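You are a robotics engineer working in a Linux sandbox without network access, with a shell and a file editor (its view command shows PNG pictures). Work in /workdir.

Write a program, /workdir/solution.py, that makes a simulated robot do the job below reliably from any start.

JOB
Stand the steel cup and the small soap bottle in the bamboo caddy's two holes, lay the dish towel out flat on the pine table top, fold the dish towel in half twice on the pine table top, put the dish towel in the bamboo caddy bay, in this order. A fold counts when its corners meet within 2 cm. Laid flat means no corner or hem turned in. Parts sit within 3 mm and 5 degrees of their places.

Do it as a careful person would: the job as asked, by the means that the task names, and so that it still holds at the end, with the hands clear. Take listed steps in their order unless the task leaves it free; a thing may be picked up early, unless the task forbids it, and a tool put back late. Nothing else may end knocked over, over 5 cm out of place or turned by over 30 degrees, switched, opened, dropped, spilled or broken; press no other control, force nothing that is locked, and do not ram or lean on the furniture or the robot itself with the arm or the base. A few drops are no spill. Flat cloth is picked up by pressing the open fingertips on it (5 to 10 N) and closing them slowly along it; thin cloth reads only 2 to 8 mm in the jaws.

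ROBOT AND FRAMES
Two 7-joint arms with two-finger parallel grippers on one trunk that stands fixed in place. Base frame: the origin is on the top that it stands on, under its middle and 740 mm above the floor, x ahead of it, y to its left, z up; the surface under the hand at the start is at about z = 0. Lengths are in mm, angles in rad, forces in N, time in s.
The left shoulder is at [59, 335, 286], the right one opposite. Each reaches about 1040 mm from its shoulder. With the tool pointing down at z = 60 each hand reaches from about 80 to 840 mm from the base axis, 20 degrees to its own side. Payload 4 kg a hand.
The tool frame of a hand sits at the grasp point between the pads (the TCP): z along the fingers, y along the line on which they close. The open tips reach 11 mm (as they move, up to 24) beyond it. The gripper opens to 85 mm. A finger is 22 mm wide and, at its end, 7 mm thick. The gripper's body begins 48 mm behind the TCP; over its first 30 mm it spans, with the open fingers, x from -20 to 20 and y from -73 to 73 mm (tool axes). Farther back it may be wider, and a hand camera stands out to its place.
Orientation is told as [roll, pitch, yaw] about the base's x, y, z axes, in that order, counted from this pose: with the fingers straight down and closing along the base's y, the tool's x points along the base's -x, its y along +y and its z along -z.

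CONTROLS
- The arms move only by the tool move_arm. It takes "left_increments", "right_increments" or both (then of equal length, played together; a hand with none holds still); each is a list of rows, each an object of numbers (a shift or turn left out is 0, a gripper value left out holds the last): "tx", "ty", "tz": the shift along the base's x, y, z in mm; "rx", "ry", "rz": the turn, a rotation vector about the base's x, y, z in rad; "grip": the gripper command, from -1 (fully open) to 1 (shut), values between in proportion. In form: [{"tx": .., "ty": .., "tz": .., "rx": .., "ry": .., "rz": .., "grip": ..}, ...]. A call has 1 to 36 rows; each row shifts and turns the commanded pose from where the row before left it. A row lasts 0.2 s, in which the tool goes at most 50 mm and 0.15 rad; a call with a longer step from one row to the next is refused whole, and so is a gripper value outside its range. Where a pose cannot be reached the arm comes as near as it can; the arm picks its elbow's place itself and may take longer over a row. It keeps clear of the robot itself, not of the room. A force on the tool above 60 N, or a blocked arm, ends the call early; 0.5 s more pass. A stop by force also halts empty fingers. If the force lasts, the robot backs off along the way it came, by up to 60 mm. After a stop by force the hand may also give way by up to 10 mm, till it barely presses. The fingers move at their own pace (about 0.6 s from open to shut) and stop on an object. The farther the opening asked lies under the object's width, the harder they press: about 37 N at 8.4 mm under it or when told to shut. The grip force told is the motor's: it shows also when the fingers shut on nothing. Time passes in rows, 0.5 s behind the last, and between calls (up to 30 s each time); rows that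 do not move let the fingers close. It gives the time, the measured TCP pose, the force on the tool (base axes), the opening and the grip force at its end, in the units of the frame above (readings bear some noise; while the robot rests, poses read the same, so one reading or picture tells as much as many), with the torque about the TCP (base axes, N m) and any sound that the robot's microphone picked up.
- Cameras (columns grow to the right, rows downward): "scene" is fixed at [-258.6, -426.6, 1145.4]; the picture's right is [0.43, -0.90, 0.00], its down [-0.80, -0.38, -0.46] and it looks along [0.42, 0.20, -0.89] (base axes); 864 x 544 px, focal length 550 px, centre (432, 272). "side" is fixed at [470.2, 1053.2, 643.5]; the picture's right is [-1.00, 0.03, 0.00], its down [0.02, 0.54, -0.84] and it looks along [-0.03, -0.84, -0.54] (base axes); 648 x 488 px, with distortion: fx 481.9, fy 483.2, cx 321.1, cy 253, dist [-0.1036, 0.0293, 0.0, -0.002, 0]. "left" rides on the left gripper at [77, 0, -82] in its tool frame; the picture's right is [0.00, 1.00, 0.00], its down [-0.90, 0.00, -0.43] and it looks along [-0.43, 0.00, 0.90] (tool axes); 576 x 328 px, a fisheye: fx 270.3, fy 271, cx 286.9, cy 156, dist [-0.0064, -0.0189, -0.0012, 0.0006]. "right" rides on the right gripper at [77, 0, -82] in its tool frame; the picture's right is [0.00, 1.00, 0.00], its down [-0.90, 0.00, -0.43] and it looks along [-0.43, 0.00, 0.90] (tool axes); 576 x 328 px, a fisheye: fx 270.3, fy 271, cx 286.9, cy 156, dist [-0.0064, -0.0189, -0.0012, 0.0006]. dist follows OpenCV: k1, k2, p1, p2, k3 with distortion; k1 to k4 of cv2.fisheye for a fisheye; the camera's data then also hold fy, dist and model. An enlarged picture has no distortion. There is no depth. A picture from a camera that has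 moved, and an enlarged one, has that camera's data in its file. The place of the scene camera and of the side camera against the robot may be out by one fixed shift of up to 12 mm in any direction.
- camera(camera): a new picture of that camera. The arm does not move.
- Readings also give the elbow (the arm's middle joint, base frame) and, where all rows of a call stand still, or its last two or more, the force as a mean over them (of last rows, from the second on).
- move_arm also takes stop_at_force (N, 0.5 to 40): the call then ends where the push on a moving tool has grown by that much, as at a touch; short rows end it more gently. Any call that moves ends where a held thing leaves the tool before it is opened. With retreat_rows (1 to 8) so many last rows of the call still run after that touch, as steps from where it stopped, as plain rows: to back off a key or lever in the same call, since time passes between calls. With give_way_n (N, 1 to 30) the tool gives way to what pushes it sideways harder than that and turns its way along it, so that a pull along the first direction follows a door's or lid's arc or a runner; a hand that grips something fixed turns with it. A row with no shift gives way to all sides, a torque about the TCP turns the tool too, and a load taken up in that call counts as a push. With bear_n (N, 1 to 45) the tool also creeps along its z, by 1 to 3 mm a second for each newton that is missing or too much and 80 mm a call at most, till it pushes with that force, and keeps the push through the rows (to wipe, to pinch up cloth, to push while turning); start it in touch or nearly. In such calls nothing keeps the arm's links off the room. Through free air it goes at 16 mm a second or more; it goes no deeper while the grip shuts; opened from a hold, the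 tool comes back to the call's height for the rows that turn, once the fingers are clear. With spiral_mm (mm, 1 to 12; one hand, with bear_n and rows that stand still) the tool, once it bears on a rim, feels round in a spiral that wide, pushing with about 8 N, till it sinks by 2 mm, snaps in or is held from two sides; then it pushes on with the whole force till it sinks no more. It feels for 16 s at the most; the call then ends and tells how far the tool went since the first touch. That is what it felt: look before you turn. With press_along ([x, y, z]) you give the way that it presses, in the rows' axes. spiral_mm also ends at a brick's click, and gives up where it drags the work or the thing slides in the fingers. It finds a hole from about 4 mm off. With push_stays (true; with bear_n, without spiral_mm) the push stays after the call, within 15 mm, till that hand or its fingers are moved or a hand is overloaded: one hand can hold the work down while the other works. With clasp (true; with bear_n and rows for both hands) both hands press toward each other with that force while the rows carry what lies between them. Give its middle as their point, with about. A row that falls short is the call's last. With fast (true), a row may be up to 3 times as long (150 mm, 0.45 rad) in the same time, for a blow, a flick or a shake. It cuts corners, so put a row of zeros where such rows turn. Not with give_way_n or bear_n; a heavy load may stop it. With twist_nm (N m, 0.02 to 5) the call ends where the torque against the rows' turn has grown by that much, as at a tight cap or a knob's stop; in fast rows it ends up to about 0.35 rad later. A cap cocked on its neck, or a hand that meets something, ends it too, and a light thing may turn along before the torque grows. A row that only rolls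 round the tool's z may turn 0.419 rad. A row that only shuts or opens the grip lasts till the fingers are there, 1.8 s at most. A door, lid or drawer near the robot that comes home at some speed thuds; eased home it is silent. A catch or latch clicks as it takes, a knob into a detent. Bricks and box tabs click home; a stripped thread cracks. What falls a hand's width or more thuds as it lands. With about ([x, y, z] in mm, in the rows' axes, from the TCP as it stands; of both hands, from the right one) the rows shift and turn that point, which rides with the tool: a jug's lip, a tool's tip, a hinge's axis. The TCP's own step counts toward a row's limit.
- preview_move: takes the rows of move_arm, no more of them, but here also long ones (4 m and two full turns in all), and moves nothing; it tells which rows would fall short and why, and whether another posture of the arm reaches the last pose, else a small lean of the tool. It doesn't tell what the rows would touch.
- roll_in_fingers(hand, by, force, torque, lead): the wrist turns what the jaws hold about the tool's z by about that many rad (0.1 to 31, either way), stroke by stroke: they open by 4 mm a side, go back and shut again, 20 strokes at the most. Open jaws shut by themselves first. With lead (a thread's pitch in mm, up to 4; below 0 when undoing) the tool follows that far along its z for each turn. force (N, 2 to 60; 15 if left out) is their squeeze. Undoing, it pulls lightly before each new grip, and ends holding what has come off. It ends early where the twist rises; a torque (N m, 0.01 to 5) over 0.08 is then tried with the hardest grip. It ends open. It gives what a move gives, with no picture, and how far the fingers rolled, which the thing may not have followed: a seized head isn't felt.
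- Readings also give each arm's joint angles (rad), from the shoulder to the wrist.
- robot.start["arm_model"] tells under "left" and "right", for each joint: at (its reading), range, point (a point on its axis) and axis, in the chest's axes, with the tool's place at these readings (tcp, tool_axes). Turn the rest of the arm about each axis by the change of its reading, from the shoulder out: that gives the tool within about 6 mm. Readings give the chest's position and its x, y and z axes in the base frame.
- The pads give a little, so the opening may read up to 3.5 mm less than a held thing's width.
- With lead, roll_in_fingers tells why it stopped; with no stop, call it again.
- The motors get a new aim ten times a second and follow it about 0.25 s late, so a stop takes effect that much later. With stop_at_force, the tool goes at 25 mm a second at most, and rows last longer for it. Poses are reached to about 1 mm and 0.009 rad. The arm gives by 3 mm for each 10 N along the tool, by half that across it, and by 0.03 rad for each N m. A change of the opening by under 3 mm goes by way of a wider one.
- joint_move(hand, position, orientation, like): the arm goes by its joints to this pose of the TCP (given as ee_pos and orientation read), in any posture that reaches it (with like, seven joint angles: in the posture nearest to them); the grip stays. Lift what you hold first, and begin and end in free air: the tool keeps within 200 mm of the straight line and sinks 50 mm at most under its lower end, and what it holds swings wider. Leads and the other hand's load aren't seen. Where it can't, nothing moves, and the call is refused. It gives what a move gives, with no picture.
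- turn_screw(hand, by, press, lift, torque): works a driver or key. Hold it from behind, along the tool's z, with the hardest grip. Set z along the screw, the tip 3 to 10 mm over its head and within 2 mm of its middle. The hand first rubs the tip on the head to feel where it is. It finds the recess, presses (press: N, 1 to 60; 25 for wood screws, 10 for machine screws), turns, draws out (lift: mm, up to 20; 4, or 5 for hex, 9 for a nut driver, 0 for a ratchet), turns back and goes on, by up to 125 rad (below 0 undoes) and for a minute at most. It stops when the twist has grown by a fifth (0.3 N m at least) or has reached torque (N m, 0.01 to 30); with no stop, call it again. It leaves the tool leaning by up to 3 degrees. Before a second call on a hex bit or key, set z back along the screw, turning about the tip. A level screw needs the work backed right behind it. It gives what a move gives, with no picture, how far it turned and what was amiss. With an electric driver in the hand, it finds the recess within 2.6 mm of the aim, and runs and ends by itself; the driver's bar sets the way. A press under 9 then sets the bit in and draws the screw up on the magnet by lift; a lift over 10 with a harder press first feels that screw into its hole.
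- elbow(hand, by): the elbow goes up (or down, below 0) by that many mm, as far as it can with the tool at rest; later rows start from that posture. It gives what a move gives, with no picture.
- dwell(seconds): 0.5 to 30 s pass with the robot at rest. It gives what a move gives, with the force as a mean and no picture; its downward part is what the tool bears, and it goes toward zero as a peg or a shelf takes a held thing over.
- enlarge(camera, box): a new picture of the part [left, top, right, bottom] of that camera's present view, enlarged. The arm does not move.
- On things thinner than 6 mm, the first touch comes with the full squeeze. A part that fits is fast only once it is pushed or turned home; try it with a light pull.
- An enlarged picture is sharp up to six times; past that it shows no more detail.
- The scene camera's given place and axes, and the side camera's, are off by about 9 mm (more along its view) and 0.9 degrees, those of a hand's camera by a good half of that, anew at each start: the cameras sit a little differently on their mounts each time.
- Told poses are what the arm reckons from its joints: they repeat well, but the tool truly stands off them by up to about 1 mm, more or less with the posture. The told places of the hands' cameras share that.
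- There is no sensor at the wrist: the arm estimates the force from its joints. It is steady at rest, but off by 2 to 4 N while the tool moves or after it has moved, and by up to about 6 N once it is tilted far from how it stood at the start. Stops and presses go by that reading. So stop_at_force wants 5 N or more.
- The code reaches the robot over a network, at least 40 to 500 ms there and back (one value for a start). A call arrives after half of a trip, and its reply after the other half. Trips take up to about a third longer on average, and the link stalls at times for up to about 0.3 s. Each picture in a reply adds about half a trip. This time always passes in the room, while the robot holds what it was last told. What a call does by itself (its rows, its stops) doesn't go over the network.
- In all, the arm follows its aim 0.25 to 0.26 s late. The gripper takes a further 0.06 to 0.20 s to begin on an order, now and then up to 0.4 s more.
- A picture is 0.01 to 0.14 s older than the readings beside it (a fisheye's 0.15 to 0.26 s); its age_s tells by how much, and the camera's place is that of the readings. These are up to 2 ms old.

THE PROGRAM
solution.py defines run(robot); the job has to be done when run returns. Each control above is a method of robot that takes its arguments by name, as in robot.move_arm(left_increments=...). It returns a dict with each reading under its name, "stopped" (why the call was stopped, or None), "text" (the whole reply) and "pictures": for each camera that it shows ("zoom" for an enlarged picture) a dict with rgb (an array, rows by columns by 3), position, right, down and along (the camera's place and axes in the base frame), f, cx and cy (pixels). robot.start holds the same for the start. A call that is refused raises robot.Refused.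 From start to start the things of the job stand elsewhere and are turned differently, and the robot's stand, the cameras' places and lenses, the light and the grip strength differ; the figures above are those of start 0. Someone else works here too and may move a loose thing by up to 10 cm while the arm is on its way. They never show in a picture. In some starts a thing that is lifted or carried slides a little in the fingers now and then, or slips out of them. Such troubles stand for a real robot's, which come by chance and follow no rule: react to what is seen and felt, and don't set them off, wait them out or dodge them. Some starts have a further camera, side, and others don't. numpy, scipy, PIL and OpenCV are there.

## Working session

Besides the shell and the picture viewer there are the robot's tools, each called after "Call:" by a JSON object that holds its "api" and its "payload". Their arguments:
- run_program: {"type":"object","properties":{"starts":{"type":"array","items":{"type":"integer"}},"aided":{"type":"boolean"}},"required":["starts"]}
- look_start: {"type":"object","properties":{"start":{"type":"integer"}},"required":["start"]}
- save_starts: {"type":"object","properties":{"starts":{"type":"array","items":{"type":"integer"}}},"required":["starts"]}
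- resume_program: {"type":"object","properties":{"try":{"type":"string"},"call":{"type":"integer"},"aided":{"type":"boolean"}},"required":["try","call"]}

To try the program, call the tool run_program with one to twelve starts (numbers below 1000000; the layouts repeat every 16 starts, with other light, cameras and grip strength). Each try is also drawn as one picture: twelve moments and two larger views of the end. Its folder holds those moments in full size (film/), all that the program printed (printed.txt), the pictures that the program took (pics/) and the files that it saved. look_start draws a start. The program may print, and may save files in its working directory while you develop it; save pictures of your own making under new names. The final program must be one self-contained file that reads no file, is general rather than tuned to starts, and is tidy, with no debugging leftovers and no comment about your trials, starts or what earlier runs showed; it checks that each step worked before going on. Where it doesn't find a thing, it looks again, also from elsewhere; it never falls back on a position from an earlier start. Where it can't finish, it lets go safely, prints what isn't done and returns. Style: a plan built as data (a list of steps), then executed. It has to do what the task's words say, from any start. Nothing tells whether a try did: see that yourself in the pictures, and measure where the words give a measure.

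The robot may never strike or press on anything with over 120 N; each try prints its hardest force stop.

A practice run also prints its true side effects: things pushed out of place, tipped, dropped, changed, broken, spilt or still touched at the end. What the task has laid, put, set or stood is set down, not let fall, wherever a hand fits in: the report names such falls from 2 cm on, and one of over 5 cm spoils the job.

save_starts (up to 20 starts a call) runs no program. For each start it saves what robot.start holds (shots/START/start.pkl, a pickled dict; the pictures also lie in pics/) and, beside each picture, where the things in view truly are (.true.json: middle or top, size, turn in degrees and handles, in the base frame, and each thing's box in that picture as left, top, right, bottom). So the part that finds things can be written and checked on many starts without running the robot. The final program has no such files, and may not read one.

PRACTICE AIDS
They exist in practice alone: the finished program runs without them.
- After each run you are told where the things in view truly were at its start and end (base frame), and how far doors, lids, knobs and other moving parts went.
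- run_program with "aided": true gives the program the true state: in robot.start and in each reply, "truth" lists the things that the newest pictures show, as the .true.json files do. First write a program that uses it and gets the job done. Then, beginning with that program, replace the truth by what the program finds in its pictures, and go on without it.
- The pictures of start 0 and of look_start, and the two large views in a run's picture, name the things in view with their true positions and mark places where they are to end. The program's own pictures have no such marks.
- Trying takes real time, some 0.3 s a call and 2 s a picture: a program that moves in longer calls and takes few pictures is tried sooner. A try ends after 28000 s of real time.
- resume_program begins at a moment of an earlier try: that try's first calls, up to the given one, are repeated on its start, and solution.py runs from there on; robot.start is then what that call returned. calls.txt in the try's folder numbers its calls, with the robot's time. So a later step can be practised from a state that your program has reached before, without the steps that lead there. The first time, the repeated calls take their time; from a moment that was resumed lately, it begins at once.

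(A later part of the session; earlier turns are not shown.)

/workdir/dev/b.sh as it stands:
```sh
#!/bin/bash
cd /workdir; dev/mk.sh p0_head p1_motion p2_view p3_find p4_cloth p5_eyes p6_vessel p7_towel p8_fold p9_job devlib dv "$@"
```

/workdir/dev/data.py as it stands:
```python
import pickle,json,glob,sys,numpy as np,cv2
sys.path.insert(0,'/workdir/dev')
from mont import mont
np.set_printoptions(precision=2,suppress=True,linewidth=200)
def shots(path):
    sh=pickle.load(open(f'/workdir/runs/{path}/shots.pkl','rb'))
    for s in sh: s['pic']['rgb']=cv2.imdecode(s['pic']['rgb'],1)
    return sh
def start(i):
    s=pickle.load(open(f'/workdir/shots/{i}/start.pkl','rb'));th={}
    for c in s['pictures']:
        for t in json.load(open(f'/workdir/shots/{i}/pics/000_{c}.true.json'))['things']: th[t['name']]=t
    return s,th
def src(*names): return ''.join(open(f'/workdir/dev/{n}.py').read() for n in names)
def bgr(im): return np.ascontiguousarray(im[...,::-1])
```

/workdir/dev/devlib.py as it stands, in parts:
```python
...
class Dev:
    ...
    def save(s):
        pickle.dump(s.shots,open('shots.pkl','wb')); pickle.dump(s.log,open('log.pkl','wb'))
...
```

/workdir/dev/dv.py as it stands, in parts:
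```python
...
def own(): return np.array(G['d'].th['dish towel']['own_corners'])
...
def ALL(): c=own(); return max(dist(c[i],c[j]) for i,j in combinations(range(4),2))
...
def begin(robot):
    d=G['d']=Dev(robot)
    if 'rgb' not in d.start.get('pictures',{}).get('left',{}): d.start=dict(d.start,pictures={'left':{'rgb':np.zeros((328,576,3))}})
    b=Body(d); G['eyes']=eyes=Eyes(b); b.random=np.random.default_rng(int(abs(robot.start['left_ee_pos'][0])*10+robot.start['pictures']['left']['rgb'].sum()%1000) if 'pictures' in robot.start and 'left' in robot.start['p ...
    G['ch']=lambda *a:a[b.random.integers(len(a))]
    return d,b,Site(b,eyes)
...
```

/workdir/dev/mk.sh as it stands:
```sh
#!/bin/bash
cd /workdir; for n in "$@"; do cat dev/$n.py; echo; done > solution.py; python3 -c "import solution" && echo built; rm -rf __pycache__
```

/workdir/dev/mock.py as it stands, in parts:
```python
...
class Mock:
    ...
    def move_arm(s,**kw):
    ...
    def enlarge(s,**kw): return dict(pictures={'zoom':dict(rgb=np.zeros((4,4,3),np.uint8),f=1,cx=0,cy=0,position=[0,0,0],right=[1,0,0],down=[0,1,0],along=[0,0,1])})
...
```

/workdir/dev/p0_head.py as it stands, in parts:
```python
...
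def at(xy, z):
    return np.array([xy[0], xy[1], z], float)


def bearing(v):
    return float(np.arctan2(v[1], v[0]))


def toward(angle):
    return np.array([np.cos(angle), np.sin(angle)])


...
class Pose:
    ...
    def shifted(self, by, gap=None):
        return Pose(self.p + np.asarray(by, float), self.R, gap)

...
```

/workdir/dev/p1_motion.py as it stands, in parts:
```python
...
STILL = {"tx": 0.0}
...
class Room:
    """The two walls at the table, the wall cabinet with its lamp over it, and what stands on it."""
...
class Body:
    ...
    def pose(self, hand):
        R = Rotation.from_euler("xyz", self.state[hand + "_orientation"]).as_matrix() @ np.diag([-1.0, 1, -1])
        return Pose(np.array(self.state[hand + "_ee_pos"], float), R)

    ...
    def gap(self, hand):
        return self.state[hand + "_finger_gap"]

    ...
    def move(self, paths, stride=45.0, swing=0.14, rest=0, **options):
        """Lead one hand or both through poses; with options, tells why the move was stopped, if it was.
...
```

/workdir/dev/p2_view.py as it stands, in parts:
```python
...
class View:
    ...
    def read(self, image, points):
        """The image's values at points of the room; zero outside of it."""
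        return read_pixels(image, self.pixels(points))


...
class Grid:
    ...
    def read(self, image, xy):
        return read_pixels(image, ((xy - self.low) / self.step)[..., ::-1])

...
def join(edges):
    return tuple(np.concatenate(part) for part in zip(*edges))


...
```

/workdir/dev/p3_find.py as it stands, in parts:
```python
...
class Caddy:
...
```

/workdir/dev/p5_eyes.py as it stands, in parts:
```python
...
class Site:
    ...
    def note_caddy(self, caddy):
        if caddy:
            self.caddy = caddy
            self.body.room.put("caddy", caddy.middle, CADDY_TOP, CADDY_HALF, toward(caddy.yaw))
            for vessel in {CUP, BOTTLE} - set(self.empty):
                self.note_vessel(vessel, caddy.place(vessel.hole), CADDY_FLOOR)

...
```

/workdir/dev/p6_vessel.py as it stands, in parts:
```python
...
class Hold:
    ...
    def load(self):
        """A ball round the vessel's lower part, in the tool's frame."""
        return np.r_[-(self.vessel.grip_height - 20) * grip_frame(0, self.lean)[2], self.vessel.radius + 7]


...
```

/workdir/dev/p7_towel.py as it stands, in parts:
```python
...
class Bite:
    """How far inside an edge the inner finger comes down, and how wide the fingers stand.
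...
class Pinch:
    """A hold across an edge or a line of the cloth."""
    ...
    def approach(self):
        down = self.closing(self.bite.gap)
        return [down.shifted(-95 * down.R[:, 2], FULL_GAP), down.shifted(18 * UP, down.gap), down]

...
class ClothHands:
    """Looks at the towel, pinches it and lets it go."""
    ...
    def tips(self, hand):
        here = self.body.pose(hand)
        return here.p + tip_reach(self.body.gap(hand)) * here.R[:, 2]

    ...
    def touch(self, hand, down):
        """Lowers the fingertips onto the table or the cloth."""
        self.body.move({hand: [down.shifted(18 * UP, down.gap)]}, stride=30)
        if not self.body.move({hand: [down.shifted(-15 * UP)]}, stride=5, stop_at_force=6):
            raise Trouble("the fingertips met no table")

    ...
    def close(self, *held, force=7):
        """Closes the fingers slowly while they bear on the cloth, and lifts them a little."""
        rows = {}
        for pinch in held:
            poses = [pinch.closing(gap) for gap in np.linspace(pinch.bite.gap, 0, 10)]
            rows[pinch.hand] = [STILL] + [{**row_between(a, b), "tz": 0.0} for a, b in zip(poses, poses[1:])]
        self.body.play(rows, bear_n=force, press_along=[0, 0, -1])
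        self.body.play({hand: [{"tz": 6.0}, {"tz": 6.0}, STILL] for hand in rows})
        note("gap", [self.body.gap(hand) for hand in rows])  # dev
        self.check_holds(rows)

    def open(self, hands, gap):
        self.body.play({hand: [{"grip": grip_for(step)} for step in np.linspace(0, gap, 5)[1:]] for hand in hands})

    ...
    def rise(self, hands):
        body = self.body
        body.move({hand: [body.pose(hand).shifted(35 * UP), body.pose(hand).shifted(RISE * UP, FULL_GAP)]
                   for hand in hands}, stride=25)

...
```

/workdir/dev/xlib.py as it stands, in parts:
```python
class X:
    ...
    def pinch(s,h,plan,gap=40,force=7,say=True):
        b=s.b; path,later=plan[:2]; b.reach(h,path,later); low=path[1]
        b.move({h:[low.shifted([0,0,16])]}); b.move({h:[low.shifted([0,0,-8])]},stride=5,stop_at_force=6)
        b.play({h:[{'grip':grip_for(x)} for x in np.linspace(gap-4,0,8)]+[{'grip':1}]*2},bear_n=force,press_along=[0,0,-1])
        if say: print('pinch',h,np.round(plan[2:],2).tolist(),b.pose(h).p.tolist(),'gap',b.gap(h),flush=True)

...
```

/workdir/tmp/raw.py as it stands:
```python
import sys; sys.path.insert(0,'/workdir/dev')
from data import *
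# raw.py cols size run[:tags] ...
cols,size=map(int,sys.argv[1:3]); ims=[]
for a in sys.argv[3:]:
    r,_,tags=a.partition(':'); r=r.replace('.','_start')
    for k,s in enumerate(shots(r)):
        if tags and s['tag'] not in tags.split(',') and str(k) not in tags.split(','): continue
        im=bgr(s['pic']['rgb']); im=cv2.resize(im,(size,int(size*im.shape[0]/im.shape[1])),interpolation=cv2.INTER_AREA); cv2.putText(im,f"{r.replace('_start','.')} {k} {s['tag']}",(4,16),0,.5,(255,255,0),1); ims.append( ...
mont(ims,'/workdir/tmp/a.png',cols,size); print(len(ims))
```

Call:
{"api": "run_program", "payload": {"starts": [304,305,306,307,309,310,311,312,313,314,316,318], "aided": true}}

```text
start 304: the program ran to its end; ended at 666 s after 299 calls; force stops 0; side effects: none; picture: runs/049_start304/film.png
truly, at the start (base frame, mm): steel brush cup middle [531.0, -520.0, 43.0], turned -88.0 degrees; small soap bottle middle [174.0, -535.0, 59.0], turned -99.0 degrees; dish towel middle [457.0, 392.0, 24.0], its own corners [[326.0, 427.0, 3.0], [436.0, 393.0, 2.0], [599.0, 332.0, 15.0], [430.0, 287.0, 1.0]], 24% lying open; pine table top top [348.0, -25.0, 0.0], turned -90.0 degrees; bamboo caddy bay top [444.0, -345.0, 6.0], turned -90.0 degrees; bamboo caddy middle [408.0, -345.0, 20.0], turned -90.0 degrees
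truly, at the end (base frame, mm): steel brush cup middle [531.0, -520.0, 43.0], turned -88.0 degrees; small soap bottle middle [174.0, -535.0, 59.0], turned -99.0 degrees; dish towel middle [484.0, 17.0, 1.0], its own corners [[619.0, -197.0, 1.0], [324.0, -178.0, 1.0], [346.0, 232.0, 1.0], [642.0, 211.0, 1.0]], 100% lying open; pine table top top [348.0, -25.0, 0.0], turned -90.0 degrees; bamboo caddy bay top [444.0, -345.0, 6.0], turned -90.0 degrees; bamboo caddy middle [408.0, -345.0, 20.0], turned -90.0 degrees

start 305: the program ran to its end; ended at 644 s after 303 calls; force stops 0; side effects: none; picture: runs/049_start305/film.png
truly, at the start (base frame, mm): steel brush cup middle [255.0, -636.0, 43.0], turned -173.0 degrees; small soap bottle middle [391.0, -652.0, 59.0], turned 114.0 degrees; dish towel middle [516.0, 309.0, 19.0], its own corners [[417.0, 399.0, 6.0], [515.0, 321.0, 1.0], [626.0, 209.0, 2.0], [508.0, 268.0, 6.0]], 24% lying open; pine table top top [348.0, -125.0, 0.0], turned -90.0 degrees; bamboo caddy bay top [444.0, -445.0, 6.0], turned -90.0 degrees; bamboo caddy middle [408.0, -445.0, 20.0], turned -90.0 degrees
truly, at the end (base frame, mm): steel brush cup middle [255.0, -636.0, 43.0], turned -173.0 degrees; small soap bottle middle [391.0, -652.0, 59.0], turned 114.0 degrees; dish towel middle [522.0, 116.0, 6.0], its own corners [[432.0, 63.0, 4.0], [470.0, 233.0, 17.0], [455.0, 226.0, 3.0], [460.0, 220.0, 1.0]], 28% lying open; pine table top top [348.0, -125.0, 0.0], turned -90.0 degrees; bamboo caddy bay top [444.0, -445.0, 6.0], turned -90.0 degrees; bamboo caddy middle [408.0, -445.0, 20.0], turned -90.0 degrees

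start 306: the program ran to its end; ended at 664 s after 291 calls; force stops 1, the hardest at 60 N; side effects: none; picture: runs/049_start306/film.png
truly, at the start (base frame, mm): steel brush cup middle [405.0, -625.0, 43.0], turned -160.0 degrees; small soap bottle middle [73.0, -646.0, 59.0], turned 32.0 degrees; dish towel middle [489.0, 345.0, 28.0], its own corners [[371.0, 369.0, 2.0], [468.0, 346.0, 1.0], [609.0, 317.0, 2.0], [500.0, 234.0, 1.0]], 20% lying open; pine table top top [348.0, -125.0, 0.0], turned -90.0 degrees; bamboo caddy bay top [444.0, -445.0, 6.0], turned -90.0 degrees; bamboo caddy middle [408.0, -445.0, 20.0], turned -90.0 degrees
truly, at the end (base frame, mm): steel brush cup middle [405.0, -625.0, 43.0], turned -160.0 degrees; small soap bottle middle [73.0, -646.0, 59.0], turned 32.0 degrees; dish towel middle [423.0, -61.0, 17.0], its own corners [[476.0, 2.0, 22.0], [500.0, -208.0, 1.0], [419.0, 64.0, 1.0], [382.0, -10.0, 21.0]], 22% lying open; pine table top top [348.0, -125.0, 0.0], turned -90.0 degrees; bamboo caddy bay top [444.0, -445.0, 6.0], turned -90.0 degrees; bamboo caddy middle [408.0, -445.0, 20.0], turned -90.0 degrees

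start 307: the program ran to its end; ended at 676 s after 290 calls; force stops 0; side effects: none; picture: runs/049_start307/film.png
truly, at the start (base frame, mm): steel brush cup middle [450.0, -506.0, 43.0], turned 35.0 degrees; small soap bottle middle [264.0, -549.0, 59.0], turned -79.0 degrees; dish towel middle [429.0, 356.0, 21.0], its own corners [[301.0, 362.0, 6.0], [411.0, 359.0, 1.0], [559.0, 358.0, 4.0], [456.0, 241.0, 1.0]], 23% lying open; pine table top top [348.0, -25.0, 0.0], turned -90.0 degrees; bamboo caddy bay top [444.0, -345.0, 6.0], turned -90.0 degrees; bamboo caddy middle [408.0, -345.0, 20.0], turned -90.0 degrees
truly, at the end (base frame, mm): steel brush cup middle [450.0, -506.0, 43.0], turned 35.0 degrees; small soap bottle middle [264.0, -549.0, 59.0], turned -79.0 degrees; dish towel middle [441.0, 55.0, 4.0], its own corners [[309.0, -136.0, 5.0], [594.0, -112.0, 20.0], [540.0, 117.0, 1.0], [308.0, 128.0, 18.0]], 74% lying open; pine table top top [348.0, -25.0, 0.0], turned -90.0 degrees; bamboo caddy bay top [445.0, -345.0, 6.0], turned -90.0 degrees; bamboo caddy middle [408.0, -345.0, 20.0], turned -90.0 degrees

start 309: the program ran to its end; ended at 667 s after 272 calls; force stops 0; side effects: none; picture: runs/049_start309/film.png
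truly, at the start (base frame, mm): steel brush cup middle [511.0, -624.0, 43.0], turned -83.0 degrees; small soap bottle middle [326.0, -639.0, 59.0], turned 171.0 degrees; dish towel middle [491.0, 305.0, 20.0], its own corners [[368.0, 355.0, 2.0], [486.0, 304.0, 1.0], [605.0, 238.0, 3.0], [468.0, 216.0, 1.0]], 22% lying open; pine table top top [348.0, -125.0, 0.0], turned -90.0 degrees; bamboo caddy bay top [444.0, -445.0, 6.0], turned -90.0 degrees; bamboo caddy middle [408.0, -445.0, 20.0], turned -90.0 degrees
truly, at the end (base frame, mm): steel brush cup middle [511.0, -624.0, 43.0], turned -83.0 degrees; small soap bottle middle [326.0, -639.0, 59.0], turned 171.0 degrees; dish towel middle [472.0, -9.0, 5.0], its own corners [[322.0, -188.0, 8.0], [607.0, -195.0, 15.0], [482.0, 105.0, 1.0], [336.0, 167.0, 2.0]], 74% lying open; pine table top top [348.0, -125.0, 0.0], turned -90.0 degrees; bamboo caddy bay top [444.0, -445.0, 6.0], turned -90.0 degrees; bamboo caddy middle [408.0, -445.0, 20.0], turned -90.0 degrees

start 310: the program ran to its end; ended at 652 s after 317 calls; force stops 0; side effects: none; picture: runs/049_start310/film.png
truly, at the start (base frame, mm): steel brush cup middle [312.0, -553.0, 43.0], turned 96.0 degrees; small soap bottle middle [421.0, -520.0, 59.0], turned 16.0 degrees; dish towel middle [428.0, 367.0, 25.0], its own corners [[299.0, 347.0, 6.0], [418.0, 357.0, 1.0], [559.0, 350.0, 2.0], [409.0, 278.0, 1.0]], 23% lying open; pine table top top [348.0, -25.0, 0.0], turned -90.0 degrees; bamboo caddy bay top [444.0, -345.0, 6.0], turned -90.0 degrees; bamboo caddy middle [408.0, -345.0, 20.0], turned -90.0 degrees
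truly, at the end (base frame, mm): steel brush cup middle [312.0, -553.0, 43.0], turned 96.0 degrees; small soap bottle middle [421.0, -520.0, 59.0], turned 16.0 degrees; dish towel middle [474.0, 28.0, 1.0], its own corners [[329.0, -178.0, 1.0], [619.0, -176.0, 7.0], [621.0, 233.0, 3.0], [325.0, 234.0, 3.0]], 99% lying open; pine table top top [348.0, -25.0, 0.0], turned -90.0 degrees; bamboo caddy bay top [445.0, -345.0, 6.0], turned -90.0 degrees; bamboo caddy middle [408.0, -345.0, 20.0], turned -90.0 degrees

start 311: the program crashed; ended at 50 s after 26 calls; force stops 0; side effects: none; picture: runs/049_start311/film.png
truly, at the start (base frame, mm): steel brush cup middle [27.0, -491.0, 43.0], turned 131.0 degrees; small soap bottle middle [339.0, -553.0, 59.0], turned -56.0 degrees; dish towel middle [340.0, 351.0, 18.0], its own corners [[250.0, 429.0, 4.0], [339.0, 354.0, 1.0], [435.0, 242.0, 2.0], [289.0, 250.0, 1.0]], 22% lying open; pine table top top [248.0, -25.0, 0.0], turned -90.0 degrees; bamboo caddy bay top [344.0, -345.0, 6.0], turned -90.0 degrees; bamboo caddy middle [308.0, -345.0, 20.0], turned -90.0 degrees
truly, at the end (base frame, mm): steel brush cup middle [27.0, -491.0, 43.0], turned 131.0 degrees; small soap bottle middle [339.0, -553.0, 59.0], turned -56.0 degrees; dish towel middle [340.0, 351.0, 18.0], its own corners [[250.0, 429.0, 4.0], [339.0, 354.0, 1.0], [435.0, 242.0, 2.0], [289.0, 250.0, 1.0]], 22% lying open; pine table top top [248.0, -25.0, 0.0], turned -90.0 degrees; bamboo caddy bay top [344.0, -345.0, 6.0], turned -90.0 degrees; bamboo caddy middle [308.0, -345.0, 20.0], turned -90.0 degrees
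Traceback (most recent call last):
  File "solution.py", line 2326, in run
    if int(robot.start['pictures']['left']['rgb'].sum())%4==0: note('VESSELS'); return vessel_tests(d,b,site)
                                                                                       ~~~~~~~~~~~~^^^^^^^^^^
  File "solution.py", line 2315, in vessel_tests
    if vessel in site.places: worked(lambda:topple(porter,vessel)); truth('TOPPLED '+vessel.name)
                              ~~~~~~^^^^^^^^^^^^^^^^^^^^^^^^^^^^^^
  File "solution.py", line 2193, in worked
    outcome = action()
  File "solution.py", line 2315, in <lambda>
    if vessel in site.places: worked(lambda:topple(porter,vessel)); truth('TOPPLED '+vessel.name)
                                            ~~~~~~^^^^^^^^^^^^^^^
  File "solution.py", line 2303, in topple
    hold=porter.holds(vessel,0.,lambda h:h.taking(place))[0][1]
         ~~~~~~~~~~~~~~~~~~~~~~~~~~~~~~~~~~~~~~~~~~~~~~~~^^^
IndexError: list index out of range

start 312: the program ran to its end; ended at 670 s after 293 calls; force stops 0; side effects: none; picture: runs/049_start312/film.png
truly, at the start (base frame, mm): steel brush cup middle [456.0, -514.0, 43.0], turned 96.0 degrees; small soap bottle middle [241.0, -541.0, 59.0], turned -60.0 degrees; dish towel middle [453.0, 336.0, 19.0], its own corners [[319.0, 374.0, 3.0], [437.0, 335.0, 2.0], [588.0, 300.0, 2.0], [407.0, 240.0, 2.0]], 26% lying open; pine table top top [348.0, -25.0, 0.0], turned -90.0 degrees; bamboo caddy bay top [444.0, -345.0, 6.0], turned -90.0 degrees; bamboo caddy middle [408.0, -345.0, 20.0], turned -90.0 degrees
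truly, at the end (base frame, mm): steel brush cup middle [456.0, -514.0, 43.0], turned 96.0 degrees; small soap bottle middle [241.0, -541.0, 59.0], turned -60.0 degrees; dish towel middle [461.0, -104.0, 12.0], its own corners [[479.0, 61.0, 4.0], [485.0, 8.0, 22.0], [360.0, -42.0, 1.0], [435.0, -142.0, 1.0]], 32% lying open; pine table top top [348.0, -25.0, 0.0], turned -90.0 degrees; bamboo caddy bay top [444.0, -345.0, 6.0], turned -90.0 degrees; bamboo caddy middle [408.0, -345.0, 20.0], turned -90.0 degrees

start 313: the program ran to its end; ended at 643 s after 297 calls; force stops 0; side effects: none; picture: runs/049_start313/film.png
truly, at the start (base frame, mm): steel brush cup middle [116.0, -709.0, 43.0], turned 132.0 degrees; small soap bottle middle [87.0, -630.0, 59.0], turned -88.0 degrees; dish towel middle [354.0, 263.0, 22.0], its own corners [[267.0, 357.0, 4.0], [348.0, 280.0, 1.0], [461.0, 167.0, 1.0], [325.0, 212.0, 1.0]], 22% lying open; pine table top top [298.0, -175.0, 0.0], turned -90.0 degrees; bamboo caddy bay top [394.0, -495.0, 6.0], turned -90.0 degrees; bamboo caddy middle [358.0, -495.0, 20.0], turned -90.0 degrees
truly, at the end (base frame, mm): steel brush cup middle [116.0, -709.0, 43.0], turned 132.0 degrees; small soap bottle middle [87.0, -630.0, 59.0], turned -88.0 degrees; dish towel middle [359.0, -24.0, 10.0], its own corners [[283.0, -205.0, 1.0], [331.0, -151.0, 3.0], [333.0, 196.0, 20.0], [520.0, 48.0, 1.0]], 46% lying open; pine table top top [298.0, -175.0, 0.0], turned -90.0 degrees; bamboo caddy bay top [395.0, -495.0, 6.0], turned -90.0 degrees; bamboo caddy middle [358.0, -495.0, 20.0], turned -90.0 degrees

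start 314: the program ran to its end; ended at 122 s after 75 calls; force stops 0; side effects: none; picture: runs/049_start314/film.png
truly, at the start (base frame, mm): steel brush cup middle [411.0, -551.0, 43.0], turned -179.0 degrees; small soap bottle middle [249.0, -564.0, 59.0], turned -72.0 degrees; dish towel middle [500.0, 409.0, 20.0], its own corners [[367.0, 424.0, 4.0], [493.0, 410.0, 2.0], [641.0, 384.0, 4.0], [450.0, 324.0, 2.0]], 26% lying open; pine table top top [348.0, -25.0, 0.0], turned -90.0 degrees; bamboo caddy bay top [444.0, -345.0, 6.0], turned -90.0 degrees; bamboo caddy middle [408.0, -345.0, 20.0], turned -90.0 degrees
truly, at the end (base frame, mm): steel brush cup middle [483.0, -605.0, 43.0], turned 179.0 degrees; small soap bottle middle [249.0, -564.0, 59.0], turned -72.0 degrees; dish towel middle [500.0, 409.0, 20.0], its own corners [[367.0, 424.0, 4.0], [493.0, 410.0, 2.0], [641.0, 384.0, 4.0], [450.0, 324.0, 2.0]], 26% lying open; pine table top top [348.0, -25.0, 0.0], turned -90.0 degrees; bamboo caddy bay top [444.0, -345.0, 6.0], turned -90.0 degrees; bamboo caddy middle [408.0, -345.0, 20.0], turned -90.0 degrees

start 316: the program ran to its end; ended at 657 s after 261 calls; force stops 0; side effects: none; picture: runs/049_start316/film.png
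truly, at the start (base frame, mm): steel brush cup middle [400.0, -443.0, 43.0], turned -71.0 degrees; small soap bottle middle [196.0, -406.0, 59.0], turned 54.0 degrees; dish towel middle [541.0, 448.0, 26.0], its own corners [[407.0, 469.0, 5.0], [528.0, 453.0, 1.0], [681.0, 418.0, 2.0], [549.0, 363.0, 1.0]], 21% lying open; pine table top top [348.0, 75.0, 0.0], turned -90.0 degrees; bamboo caddy bay top [444.0, -245.0, 6.0], turned -90.0 degrees; bamboo caddy middle [408.0, -245.0, 20.0], turned -90.0 degrees
truly, at the end (base frame, mm): steel brush cup middle [400.0, -443.0, 43.0], turned -71.0 degrees; small soap bottle middle [196.0, -406.0, 59.0], turned 54.0 degrees; dish towel middle [370.0, 71.0, 12.0], its own corners [[327.0, 282.0, 30.0], [488.0, 123.0, 1.0], [383.0, 43.0, 43.0], [494.0, 4.0, 1.0]], 35% lying open; pine table top top [348.0, 75.0, 0.0], turned -90.0 degrees; bamboo caddy bay top [444.0, -245.0, 6.0], turned -90.0 degrees; bamboo caddy middle [408.0, -245.0, 20.0], turned -90.0 degrees

start 318: the program ran to its end; ended at 660 s after 300 calls; force stops 0; side effects: none; picture: runs/049_start318/film.png
truly, at the start (base frame, mm): steel brush cup middle [190.0, -455.0, 43.0], turned -100.0 degrees; small soap bottle middle [418.0, -464.0, 59.0], turned -103.0 degrees; dish towel middle [415.0, 440.0, 26.0], its own corners [[283.0, 442.0, 3.0], [406.0, 467.0, 1.0], [548.0, 437.0, 4.0], [418.0, 376.0, 4.0]], 20% lying open; pine table top top [348.0, 25.0, 0.0], turned -90.0 degrees; bamboo caddy bay top [444.0, -295.0, 6.0], turned -90.0 degrees; bamboo caddy middle [408.0, -295.0, 20.0], turned -90.0 degrees
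truly, at the end (base frame, mm): steel brush cup middle [190.0, -455.0, 43.0], turned -100.0 degrees; small soap bottle middle [418.0, -464.0, 59.0], turned -103.0 degrees; dish towel middle [491.0, 328.0, 10.0], its own corners [[580.0, 119.0, 5.0], [562.0, 386.0, 24.0], [444.0, 443.0, 4.0], [473.0, 498.0, 18.0]], 35% lying open; pine table top top [348.0, 25.0, 0.0], turned -90.0 degrees; bamboo caddy bay top [444.0, -295.0, 6.0], turned -90.0 degrees; bamboo caddy middle [408.0, -295.0, 20.0], turned -90.0 degrees
```

```bash
cd /workdir; cat > tmp/sh.py <<'E'
import re,glob,sys,numpy as np
# signed layer offsets through stow trials
def parse(l):
    m=re.match(r'(== )?(\w+) #(\d+) @(\d+) (\d+) ((?:-?\d+ -?\d+ -?\d+\|?){4}) o ([\d.]+) top (\d+) P (\d+) (\d+) ALL (\d+) ?(.*)',l)
    return m and (m[2],np.array([p.split() for p in m[6].split('|')],int),int(m[11]),m[3],m[12])
rows=[]
for r in sys.argv[1:]:
  for d in sorted(glob.glob(f'/workdir/runs/{r}_start*')):
    try: L=open(d+'/notes.txt').read().splitlines()
    except Exception: continue
    ev={}
    for l in L:
        if l.startswith('variant'): var=''.join(l.split()[1:])
        if l.startswith('gap'): gap=l[5:-1]
        e=parse(l)
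        if not e: continue
        t,c=e[:2]
        if t=='spread':
            o=np.argsort(c[:,0]); nr,fr=o[:2],o[2:]; nl,nr_=nr[np.argsort(-c[nr,1])]; fl,fr_=fr[np.argsort(-c[fr,1])]; order=[fl,nl,nr_,fr_]; continue
        if t=='before': ev={}
        ev[t]=(c[order],*e[2:])
        if t in('after','stow') and 'before' in ev and 'rim' in ev:
            f=lambda c:c[1:,:2]-c[0,:2]; b=f(ev['before'][0]); s=lambda x:' '.join(f"{v[0]:3d},{v[1]:3d}" for v in x)
            rows.append((var,f"{var:3}{d[14:].replace('_start','.')} #{ev[t][2]:>2} g{gap:>4} {ev['before'][1]:3d} {s(b)} | und {s(f(ev['under'][0])-b)} | rim {s(f(ev['rim'][0])-b)} | {t[:3]} {ev[t][1]:3d} {s(f(ev[t][0])-b)}"))
for _,x in sorted(rows): print(x)
E
python3 tmp/sh.py 048; grep -l VESSELS runs/048_*/notes.txt; grep -h TROUBLE runs/048_*/notes.txt | cut -c1-60 | sort | uniq -c | sort -rn | head -20
```

```text
grep: runs/048_*/notes.txt: No such file or directory
grep: runs/048_*/notes.txt: No such file or directory
```

```bash
cd /workdir; python3 tmp/sh.py 049; grep -h TROUBLE runs/049_*/notes.txt | cut -c1-60 | sort | uniq -c | sort -rn | head -20; cat runs/049_start314/notes.txt | cut -c1-200; for k in 304 305 306 307 309 310 312 313 316 318; do echo -n "$k: "; grep -E "^(== spread|== strip|== packet|lay|pull|fetch|TROUBLE|== stow)" runs/049_start$k/notes.txt | sed -E 's/== spread (#[0-9]+) @[0-9]+ ([0-9]+) .* A([0-9.]+) box.*/t\2 \3/; s/== strip .* P ([0-9]+) ([0-9]+) .*mis(.*)/STRIP \1,\2 m\3/; s/== packet .*ALL ([0-9]+) .*mis(.*)/PACKET \1 m\2/; s/== stow .*ALL ([0-9]+) .*/STOW \1/; s/pull ([lr])[a-z]* \[.*\] *(peel)? *([0-9]+).*/P\1\2/; s/lay \[\] /L0-/; s/lay \[.left., .right.\] /L2-/; s/lay \[.*\] /L1-/; s/fetch.*/F/; s/TROUBLE.*/!/' | tr '\n' ' ' | cut -c1-600; echo; done
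```

```text
a  049.305 #26 g 4.0  12  -5, -9   0,  0  -1, -7 | und  -1,  0   0, -4   1, -6 | rim   3, -2   0,-18   1,-20 | aft  44   5, -2   4,-28   3,-36
a  049.306 #31 g 3.1  35  -5, -3  -6,-17  -3,-33 | und   0,  0   2, -1   2, -8 | rim   2, -1   5,-10   5,-18 | aft  67   2, -1   8,-16   2,-33
a  049.310 #26 g 2.7  16  -6, -5  -7,  1  -6,-11 | und   0,  0   2,  1  -1,-14 | rim   0,  0   7, -2   0,-21 | aft  34   0,  0   7, -1   0,-21
a  049.313 #27 g 3.2  17  -1, -2   7, 12   6, -1 | und   0,  0   1,  0  -1,-10 | rim  -1,  0   2, -5  -2,-19 | aft  37   0,  0   6,-12  -3,-34
a  049.313 #32 g 2.0  37  -1, -2  13,  0   3,-35 | und  -1,  1   0,  1  -1,  3 | rim   0,  0   0,  0  -1,  2 | aft  35   0,  0   0,  0  -1,  2
aB 049.310 #42 g 2.3  35  -6, -4   0,  0  -9,-32 | und   0,  0  -1,  0  -1, -1 | rim   0,  0   1, -1  -1, -4 | sto  30   3,  3   4,  0   1,  8
b  049.313 #37 g 2.0  35  -1, -2  13,  0   2,-33 | und  -1,  0   0,  0  -1,  1 | rim   0,  0   0, -1  -2,  0 | aft  37  -1,  0   1, -1  -3, -1
b  049.318 #25 g 8.0  21 -12,-17  -6,-12  -6,  0 | und   0,  1   0, -2  -1, -6 | rim  -2, -1  -1,-10  -5,-17 | aft  33   0, -6   0,-19  -3,-21
bA 049.313 #43 g 2.0  37  -2, -2  14, -1  -1,-34 | und   0,  1   0,  0   0,  1 | rim   1,  0   0,  1   3,  0 | sto  30   2,  0   1, -2   2, 18
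c  049.305 #31 g 3.1  44   0,-11   4,-28   2,-43 | und   1,  0   0,  1  -1, -3 | rim   0,  1   2, -2  -2,-12 | aft  60   0,  1   4, -4  -3,-17
c  049.307 #35 g 2.8  49 -15, 23   0,  1 -12,-26 | und   0,  1   0,  1  -1,  1 | rim   1,  0   0, -4   0, -5 | aft  53   1,  0   0, -4   0, -4
c  049.318 #35 g 3.2  43 -13,-18  -9,-42  -8,-39 | und   0,  1  -1,  0  -2, -6 | rim  -1,  1  -3, -5  -4,-15 | aft  65  -1,  1  -3, -7  -6,-24
d  049.304 #26 g 8.4  25  -2, -3   1, 13  -2,  4 | und   0, -1   0,  0  -1,-12 | rim   0, -2   1, -2  -1,-19 | aft  32   0, -2   2, -4   1,-21
d  049.304 #31 g 3.3  32  -2, -5   3,  9  -1,-17 | und   0,  0   1,  0  -1, -6 | rim   1,  0   2, -7   0,-15 | aft  38   1,  0   2, -7  -3,-16
d  049.306 #26 g 3.1  15  -6, -3  -3,  4  -2, -7 | und   0,  1   0, -6   1,-12 | rim   0,  1  -4,-18  -2,-24 | aft  35   1,  0  -3,-21  -1,-26
d  049.307 #30 g 3.6  28 -18, 22 -10, 23   1, 17 | und   1,  0   6,-11  -2,-21 | rim   2,  1  11,-15  -1,-25 | aft  49   3,  1  10,-22 -13,-43
d  049.310 #31 g 2.0  34  -6, -5   0,  0  -6,-32 | und   0,  0   0,  0  -1,  1 | rim   0,  1   0,  0  -2,  0 | aft  34   0,  1   0,  0  -2,  0
d  049.318 #30 g 3.6  33 -12,-23  -6,-31  -9,-21 | und   3, -5   0, -1   2, -4 | rim  -1,  5  -3, -8   1,-15 | aft  43  -1,  5  -3,-11   1,-18
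e  049.310 #36 g 2.3  34  -6, -4   0,  0  -8,-32 | und   0,  0   0,  0  -1,  1 | rim   0,  0   0,  0  -1,  0 | aft  35   0,  0   0,  0  -1,  0
eB 049.307 #41 g 3.2  53 -14, 23   0, -3 -12,-30 | und  -1,  1   0,  1  -1,  1 | rim  -2,  0   0, -1   0, -1 | sto  39   9,-24  13,  0  14,  2
      4 TROUBLE the towel is not in the fingers
      3 TROUBLE the steel cup is not in sight
      1 TROUBLE the steel cup has moved
      1 TROUBLE the right hand fell short of [395. -92. 110.]
      1 TROUBLE the right hand fell short of [362. -92.  32.]
      1 TROUBLE stopped in row 3 (left hand): the force on the tool 
VESSELS
TROUBLE the steel cup has moved
TOPPLED steel cup 22 [([483.0, -605.0, 43.0], 0, 179.0), ([249.0, -564.0, 59.0], 0, -72.0)]
fallen steel cup 0.38 [  46.   -264.     -0.5     0.87]
TROUBLE the steel cup is not in sight
UP 60 [([483.0, -605.0, 43.0], 0, 179.0), ([249.0, -564.0, 59.0], 0, -72.0)]
fallen steel cup 0.39 [  52. -126.    1.    0.]
TROUBLE the steel cup is not in sight
UP 91 [([483.0, -605.0, 43.0], 0, 179.0), ([249.0, -564.0, 59.0], 0, -72.0)]
fallen steel cup 0.38 [  55. -126.    1.    0.]
TROUBLE the steel cup is not in sight
UP 121 [([483.0, -605.0, 43.0], 0, 179.0), ([249.0, -564.0, 59.0], 0, -72.0)]
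304: t9 0.24 Pr t62 0.72 L0-42 t126 0.96 L2-42 t194 1.01 STRIP 24,5 m0.46 PACKET 25 m1.27 ! t397 0.26 Plpeel t434 0.25 Pr t476 0.36 L0-42 t550 0.60 L0-52 t605 0.79 L2-42 

305: t12 0.25 Pr t55 0.46 L1-42 t115 0.62 L2-42 t179 1.02 STRIP 20,7 m1.93 PACKET 12 m0.92 t319 0.29 Plpeel ! t343 0.29 Plpeel t371 0.28 Prpeel t412 0.32 L0-52 t476 0.70 L2-42 t549 1.01 STRIP 9,9 m0.44 PACKET 175 m4.41 

306: t10 0.19 Pr t50 0.82 L0-42 t122 0.94 L2-42 t183 1.03 STRIP 15,6 m0.42 PACKET 15 m0.67 t367 0.29 Pl ! t397 0.28 Plpeel t423 0.27 Plpeel t462 0.28 Plpeel t494 0.25 Plpeel t532 0.33 L0-52 t594 0.26 Pl t624 0.26 Prpeel 

307: t11 0.22 Pr t55 0.80 L0-42 t121 0.87 L2-42 t196 1.02 L2-42 t268 1.02 STRIP 28,20 m0.50 PACKET 28 m1.45 STOW 39 t502 0.25 F t542 0.42 L0-52 t612 0.76 L2-42 

309: t22 0.23 Pr t60 0.39 L0-42 t123 0.61 L0-42 t179 0.65 L2-42 ! ! t243 0.72 L0-42 t301 0.76 L2-42 t367 0.72 L2-42 t438 0.71 Pl t476 0.36 ! t531 0.36 L0-42 t600 0.53 L2-42 

310: t29 0.22 Pr t62 0.70 L0-42 t131 0.95 L2-42 t201 1.03 STRIP 11,10 m0.32 PACKET 16 m0.72 STOW 30 t439 0.25 F t475 0.43 L0-52 t532 0.88 L2-42 t594 0.96 L2-42 

312: t14 0.25 Pr t57 0.64 L0-42 t118 0.96 L2-42 t187 1.01 L2-42 t249 1.01 L2-42 t316 1.02 STRIP 33,9 m0.89 PACKET 212 minf t403 0.30 Pr t433 0.29 Plpeel t471 0.21 Pr t514 0.20 Pl t547 0.20 Pr ! t576 0.20 Prpeel t610 0.21 Pl t635 0.28 Pr 

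313: t4 0.22 Pr t47 0.64 L0-42 t110 0.93 L2-42 t190 1.02 STRIP 13,6 m0.15 PACKET 17 m1.46 STOW 30 t456 0.27 F t496 0.43 L0-52 t567 0.55 L2-42 t642 0.46 

316: t11 0.20 Pl t56 0.32 Pr t102 0.36 L0-42 t175 0.53 L1-42 t252 0.57 L2-52 t331 0.45 Pl t369 0.35 L0-42 t434 0.39 L1-52 t515 0.40 Plpeel t552 0.30 Plpeel t602 0.33 L0-52 

318: t10 0.18 Pr t46 0.65 L2-42 t109 0.97 STRIP 26,31 m1.19 PACKET 21 m1.95 t331 0.27 Plpeel t367 0.19 Prpeel t416 0.21 Plpeel t459 0.19 Pl t491 0.38 L1-42 t564 0.61 L1-52 t633 0.55 Pl 
```

```bash
cd /workdir; python3 tmp/raw.py 5 300 049.305:23,24,25,26 049.304:24,25,26 049.306:24,25,26 049.310:24,25,26,40,42; grep -n -o -h "Bite([0-9., ]*)" dev/e2[0-9].py dev/e3[0-9].py dev/p8_v*.py | cut -d: -f2 | sort | uniq -c | sort -rn | head -30 | tr '\n' ' '; grep -l "bear_n" dev/e*.py | tr '\n' ' '
```

```text
15
      9 Bite(50, 58, 3, 1)       4 Bite(22, 44)       2 Bite(52,60,3,1)       2 Bite(50,58,3,1)       2 Bite(42,50,3,1)       1 Bite(70,78,3,1)       1 Bite(51,59,4.5,1)       1 Bite(49,57,2,.5)       1 Bite(48,56,3,1)       1 Bite(47,55,3,1)       1 Bite(46,54,3,1)       1 Bite(44,52,3,1)       1 Bite(36,44,3,1) dev/e1.py dev/e11.py dev/e16.py dev/e19.py dev/e25.py dev/e28.py dev/e34.py dev/e4.py 
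```

View /workdir/tmp/a.png

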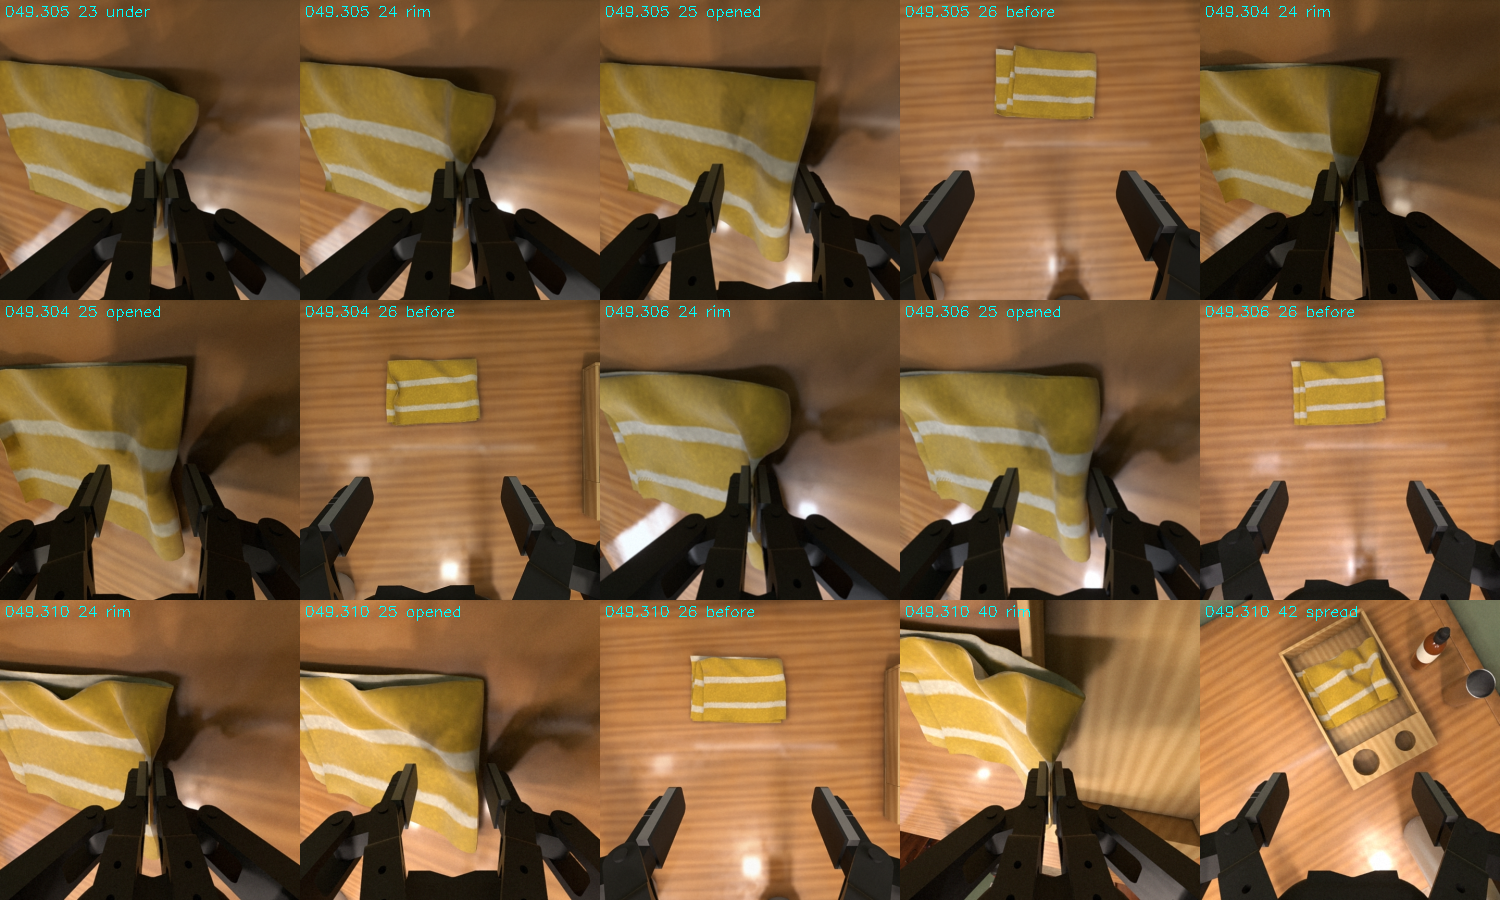

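```bash
cd /workdir; for k in 310 306 305; do grep -m1 -A5 "== packet" runs/049_start$k/notes.txt | cut -c1-170; done; python3 - <<'E'
import pickle
L=pickle.load(open('runs/049_start310/log.pkl','rb'))
i=[i for i,l in enumerate(L) if 'bear_n' in l['kw'] and l['kw']['bear_n']==9][0]
for j in range(i-6,i+2): print(j+1,L[j]['name'],L[j]['state'].get('time_s'),L[j]['state'].get('right_ee_pos'),L[j]['state'].get('right_wrist_force'),L[j]['state'].get('right_finger_gap'))
import os; os.system(f"sed -n '{i-4},{i+2}p' runs/049_start310/calls.txt | cut -c1-100")
E
```

```text
== packet #21 @129 276 461 234 1|455 229 1|454 235 2|455 223 11 o 0.25 top 24 P 8 15 ALL 16 A0.27 box[210. 154.] mis0.72
== before #21 @129 276 461 234 1|455 229 1|454 235 2|455 223 11 o 0.25 top 24 P 8 15 ALL 16 A0.27 box[210. 154.]
take right [534.  26.] 0.0 0 [2. 3.]
gap [2.7]
variant a
under #23 @140 295 461 261 1|455 256 2|456 263 3|454 236 11 o 0.24 top 37 P 8 28 ALL 28 
== packet #21 @124 274 460 205 1|454 202 2|457 209 3|458 198 13 o 0.26 top 24 P 7 15 ALL 15 A0.27 box[210. 154.] mis0.67
== before #21 @124 274 460 205 1|454 202 2|457 209 3|458 198 13 o 0.26 top 24 P 7 15 ALL 15 A0.27 box[210. 154.]
take right [530.  -0.] 0.0 0 [0. 0.]
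gap [3.1]
variant d
under #23 @135 294 459 232 1|453 230 4|456 230 6|458 213 12 o 0.24 top 32 P 7 18 ALL 22 
== packet #21 @122 255 461 213 1|456 204 7|461 213 8|460 206 9 o 0.25 top 23 P 12 7 ALL 12 A0.26 box[210. 156.] mis0.92
== before #21 @122 255 461 213 1|456 204 7|461 213 8|460 206 9 o 0.25 top 23 P 12 7 ALL 12 A0.26 box[210. 156.]
take right [534.   4.] -0.0 0 [0. 0.]
gap [4.0]
variant a
under #23 @132 272 465 225 1|459 216 9|465 221 9|465 212 8 o 0.23 top 35 P 13 9 ALL 15 
133 286.9 s joint_move
134 288.1 s move_arm
135 288.2 s enlarge
136 289.6 s move_arm
137 291.5 s move_arm
138 294.1 s move_arm
139 295.3 s move_arm
132 joint_move 284.6 [282.6, 194.2, 185.8] [-0.9, 1.1, -1.3] 85.0
133 joint_move 286.9 [534.5, 32.1, 119.4] [-0.2, 0.0, -1.9] 85.0
134 move_arm 288.1 [533.9, 33.4, 119.6] [-0.5, -0.5, -1.3] 85.0
135 enlarge None None None None
136 move_arm 289.6 [536.2, 46.5, 42.4] [-0.6, 0.9, -1.0] 58.1
137 move_arm 291.5 [535.8, 47.5, 22.6] [-0.4, 1.1, -0.7] 58.1
138 move_arm 294.1 [538.2, 68.3, 25.3] [-0.5, -3.9, 8.2] 8.2
139 move_arm 295.3 [535.6, 69.8, 31.9] [0.4, 0.9, 1.4] 2.7
```

```bash
cd /workdir; python3 - <<'E'
p='dev/p7_towel.py'; s=open(p).read()
s=s.replace("np.linspace(pinch.bite.gap, 0, 10)]","np.linspace(pinch.bite.gap, 0, min(10, int(pinch.bite.gap / 4)))]")
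open(p,'w').write(s)
E
cat > dev/e41.py <<'E'
def run(robot):
    d,b,site=begin(robot); b.state=d.move_arm(right_increments=[STILL]); T=np.array([348,-25.]); b.room=Room(T[0]+390,T[1]-612); site.empty=[]; site.note_caddy(Caddy(T+[60,-320],0.))
    hands=ClothHands(site); hand='right'; h=bearing(b.pose(hand).R[:,0]); inward=toward(h+np.pi/2); out=-inward; edge=np.array([536.,29])
    base=np.array([[461,234],[455,229],[454,235],[455,223]])
    def show(tag):
        d.enlarge(camera=hand,box=[124,0,452,328]); d.shots[-1]['tag']=tag; c=own()[:,:2]-base
        print(tag,'gap',b.gap(hand),'moved',c[0].round(),'shear',(c[1:]-c[0]).round().astype(int).tolist(),'ALL',round(ALL()))
    try: trial(hands,b,hand,edge,inward,h,show)
    except Trouble as t: print(t)
    finally: d.save()
def tow(hands,b,hand,out,show,release=True):
    P=b.pose(hand); P=Pose(P.p,P.R); z=hands.tips(hand)[2]
    b.move({hand:[P.shifted(at(12*out,25-z)),P.shifted(at(50*out,60-z)),P.shifted(at(110*out,60-z)),P.shifted(at(130*out,12-z))]},stride=14,rest=1); show('towed')
    hands.open([hand],30); hands.rise([hand]); show('after')
E
cat > tmp/t41.sh <<'E'
cd /workdir; cat > dev/e42.py <<F
def trial(hands,b,hand,edge,inward,h,show):
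    p=Pinch(hand,edge,inward,h,0.,Bite($1)); hands.touch(hand,p.approach()[-1]); print('z',hands.tips(hand).round())
    hands.close(p,force=$2); show('under'); tow(hands,b,hand,-inward,show)
F
dev/b.sh e41 e42; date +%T
E
bash tmp/t41.sh 15,24,8,1 6
```

```text
built
09:59:02
```

Call:
{"api": "resume_program", "payload": {"try": "049_start310", "call": 135, "aided": true}}

```text
start 310: the program ran to its end; ended at 304 s after 11 calls; force stops 0; side effects: none; picture: runs/050_start310/film.png
truly, at the start (base frame, mm): steel brush cup middle [312.0, -553.0, 43.0], turned 96.0 degrees; small soap bottle middle [421.0, -520.0, 59.0], turned 16.0 degrees; dish towel middle [428.0, 367.0, 25.0], its own corners [[299.0, 347.0, 6.0], [418.0, 357.0, 1.0], [559.0, 350.0, 2.0], [409.0, 278.0, 1.0]], 23% lying open; pine table top top [348.0, -25.0, 0.0], turned -90.0 degrees; bamboo caddy bay top [444.0, -345.0, 6.0], turned -90.0 degrees; bamboo caddy middle [408.0, -345.0, 20.0], turned -90.0 degrees
truly, at the end (base frame, mm): steel brush cup middle [312.0, -553.0, 43.0], turned 96.0 degrees; small soap bottle middle [421.0, -520.0, 59.0], turned 16.0 degrees; dish towel middle [530.0, 27.0, 5.0], its own corners [[468.0, 135.0, 1.0], [462.0, 130.0, 2.0], [464.0, 135.0, 3.0], [452.0, 97.0, 10.0]], 28% lying open; pine table top top [348.0, -25.0, 0.0], turned -90.0 degrees; bamboo caddy bay top [444.0, -345.0, 6.0], turned -90.0 degrees; bamboo caddy middle [408.0, -345.0, 20.0], turned -90.0 degrees
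z [536.  32.   4.]
under gap 1.2 moved [0. 2.] shear [[1, 0], [1, 0], [-1, -3]] ALL 19
towed gap 1.2 moved [  7. -99.] shear [[0, 0], [3, -2], [-10, -27]] ALL 42
after gap 85.0 moved [  7. -99.] shear [[0, 0], [3, -1], [-10, -27]] ALL 42
```

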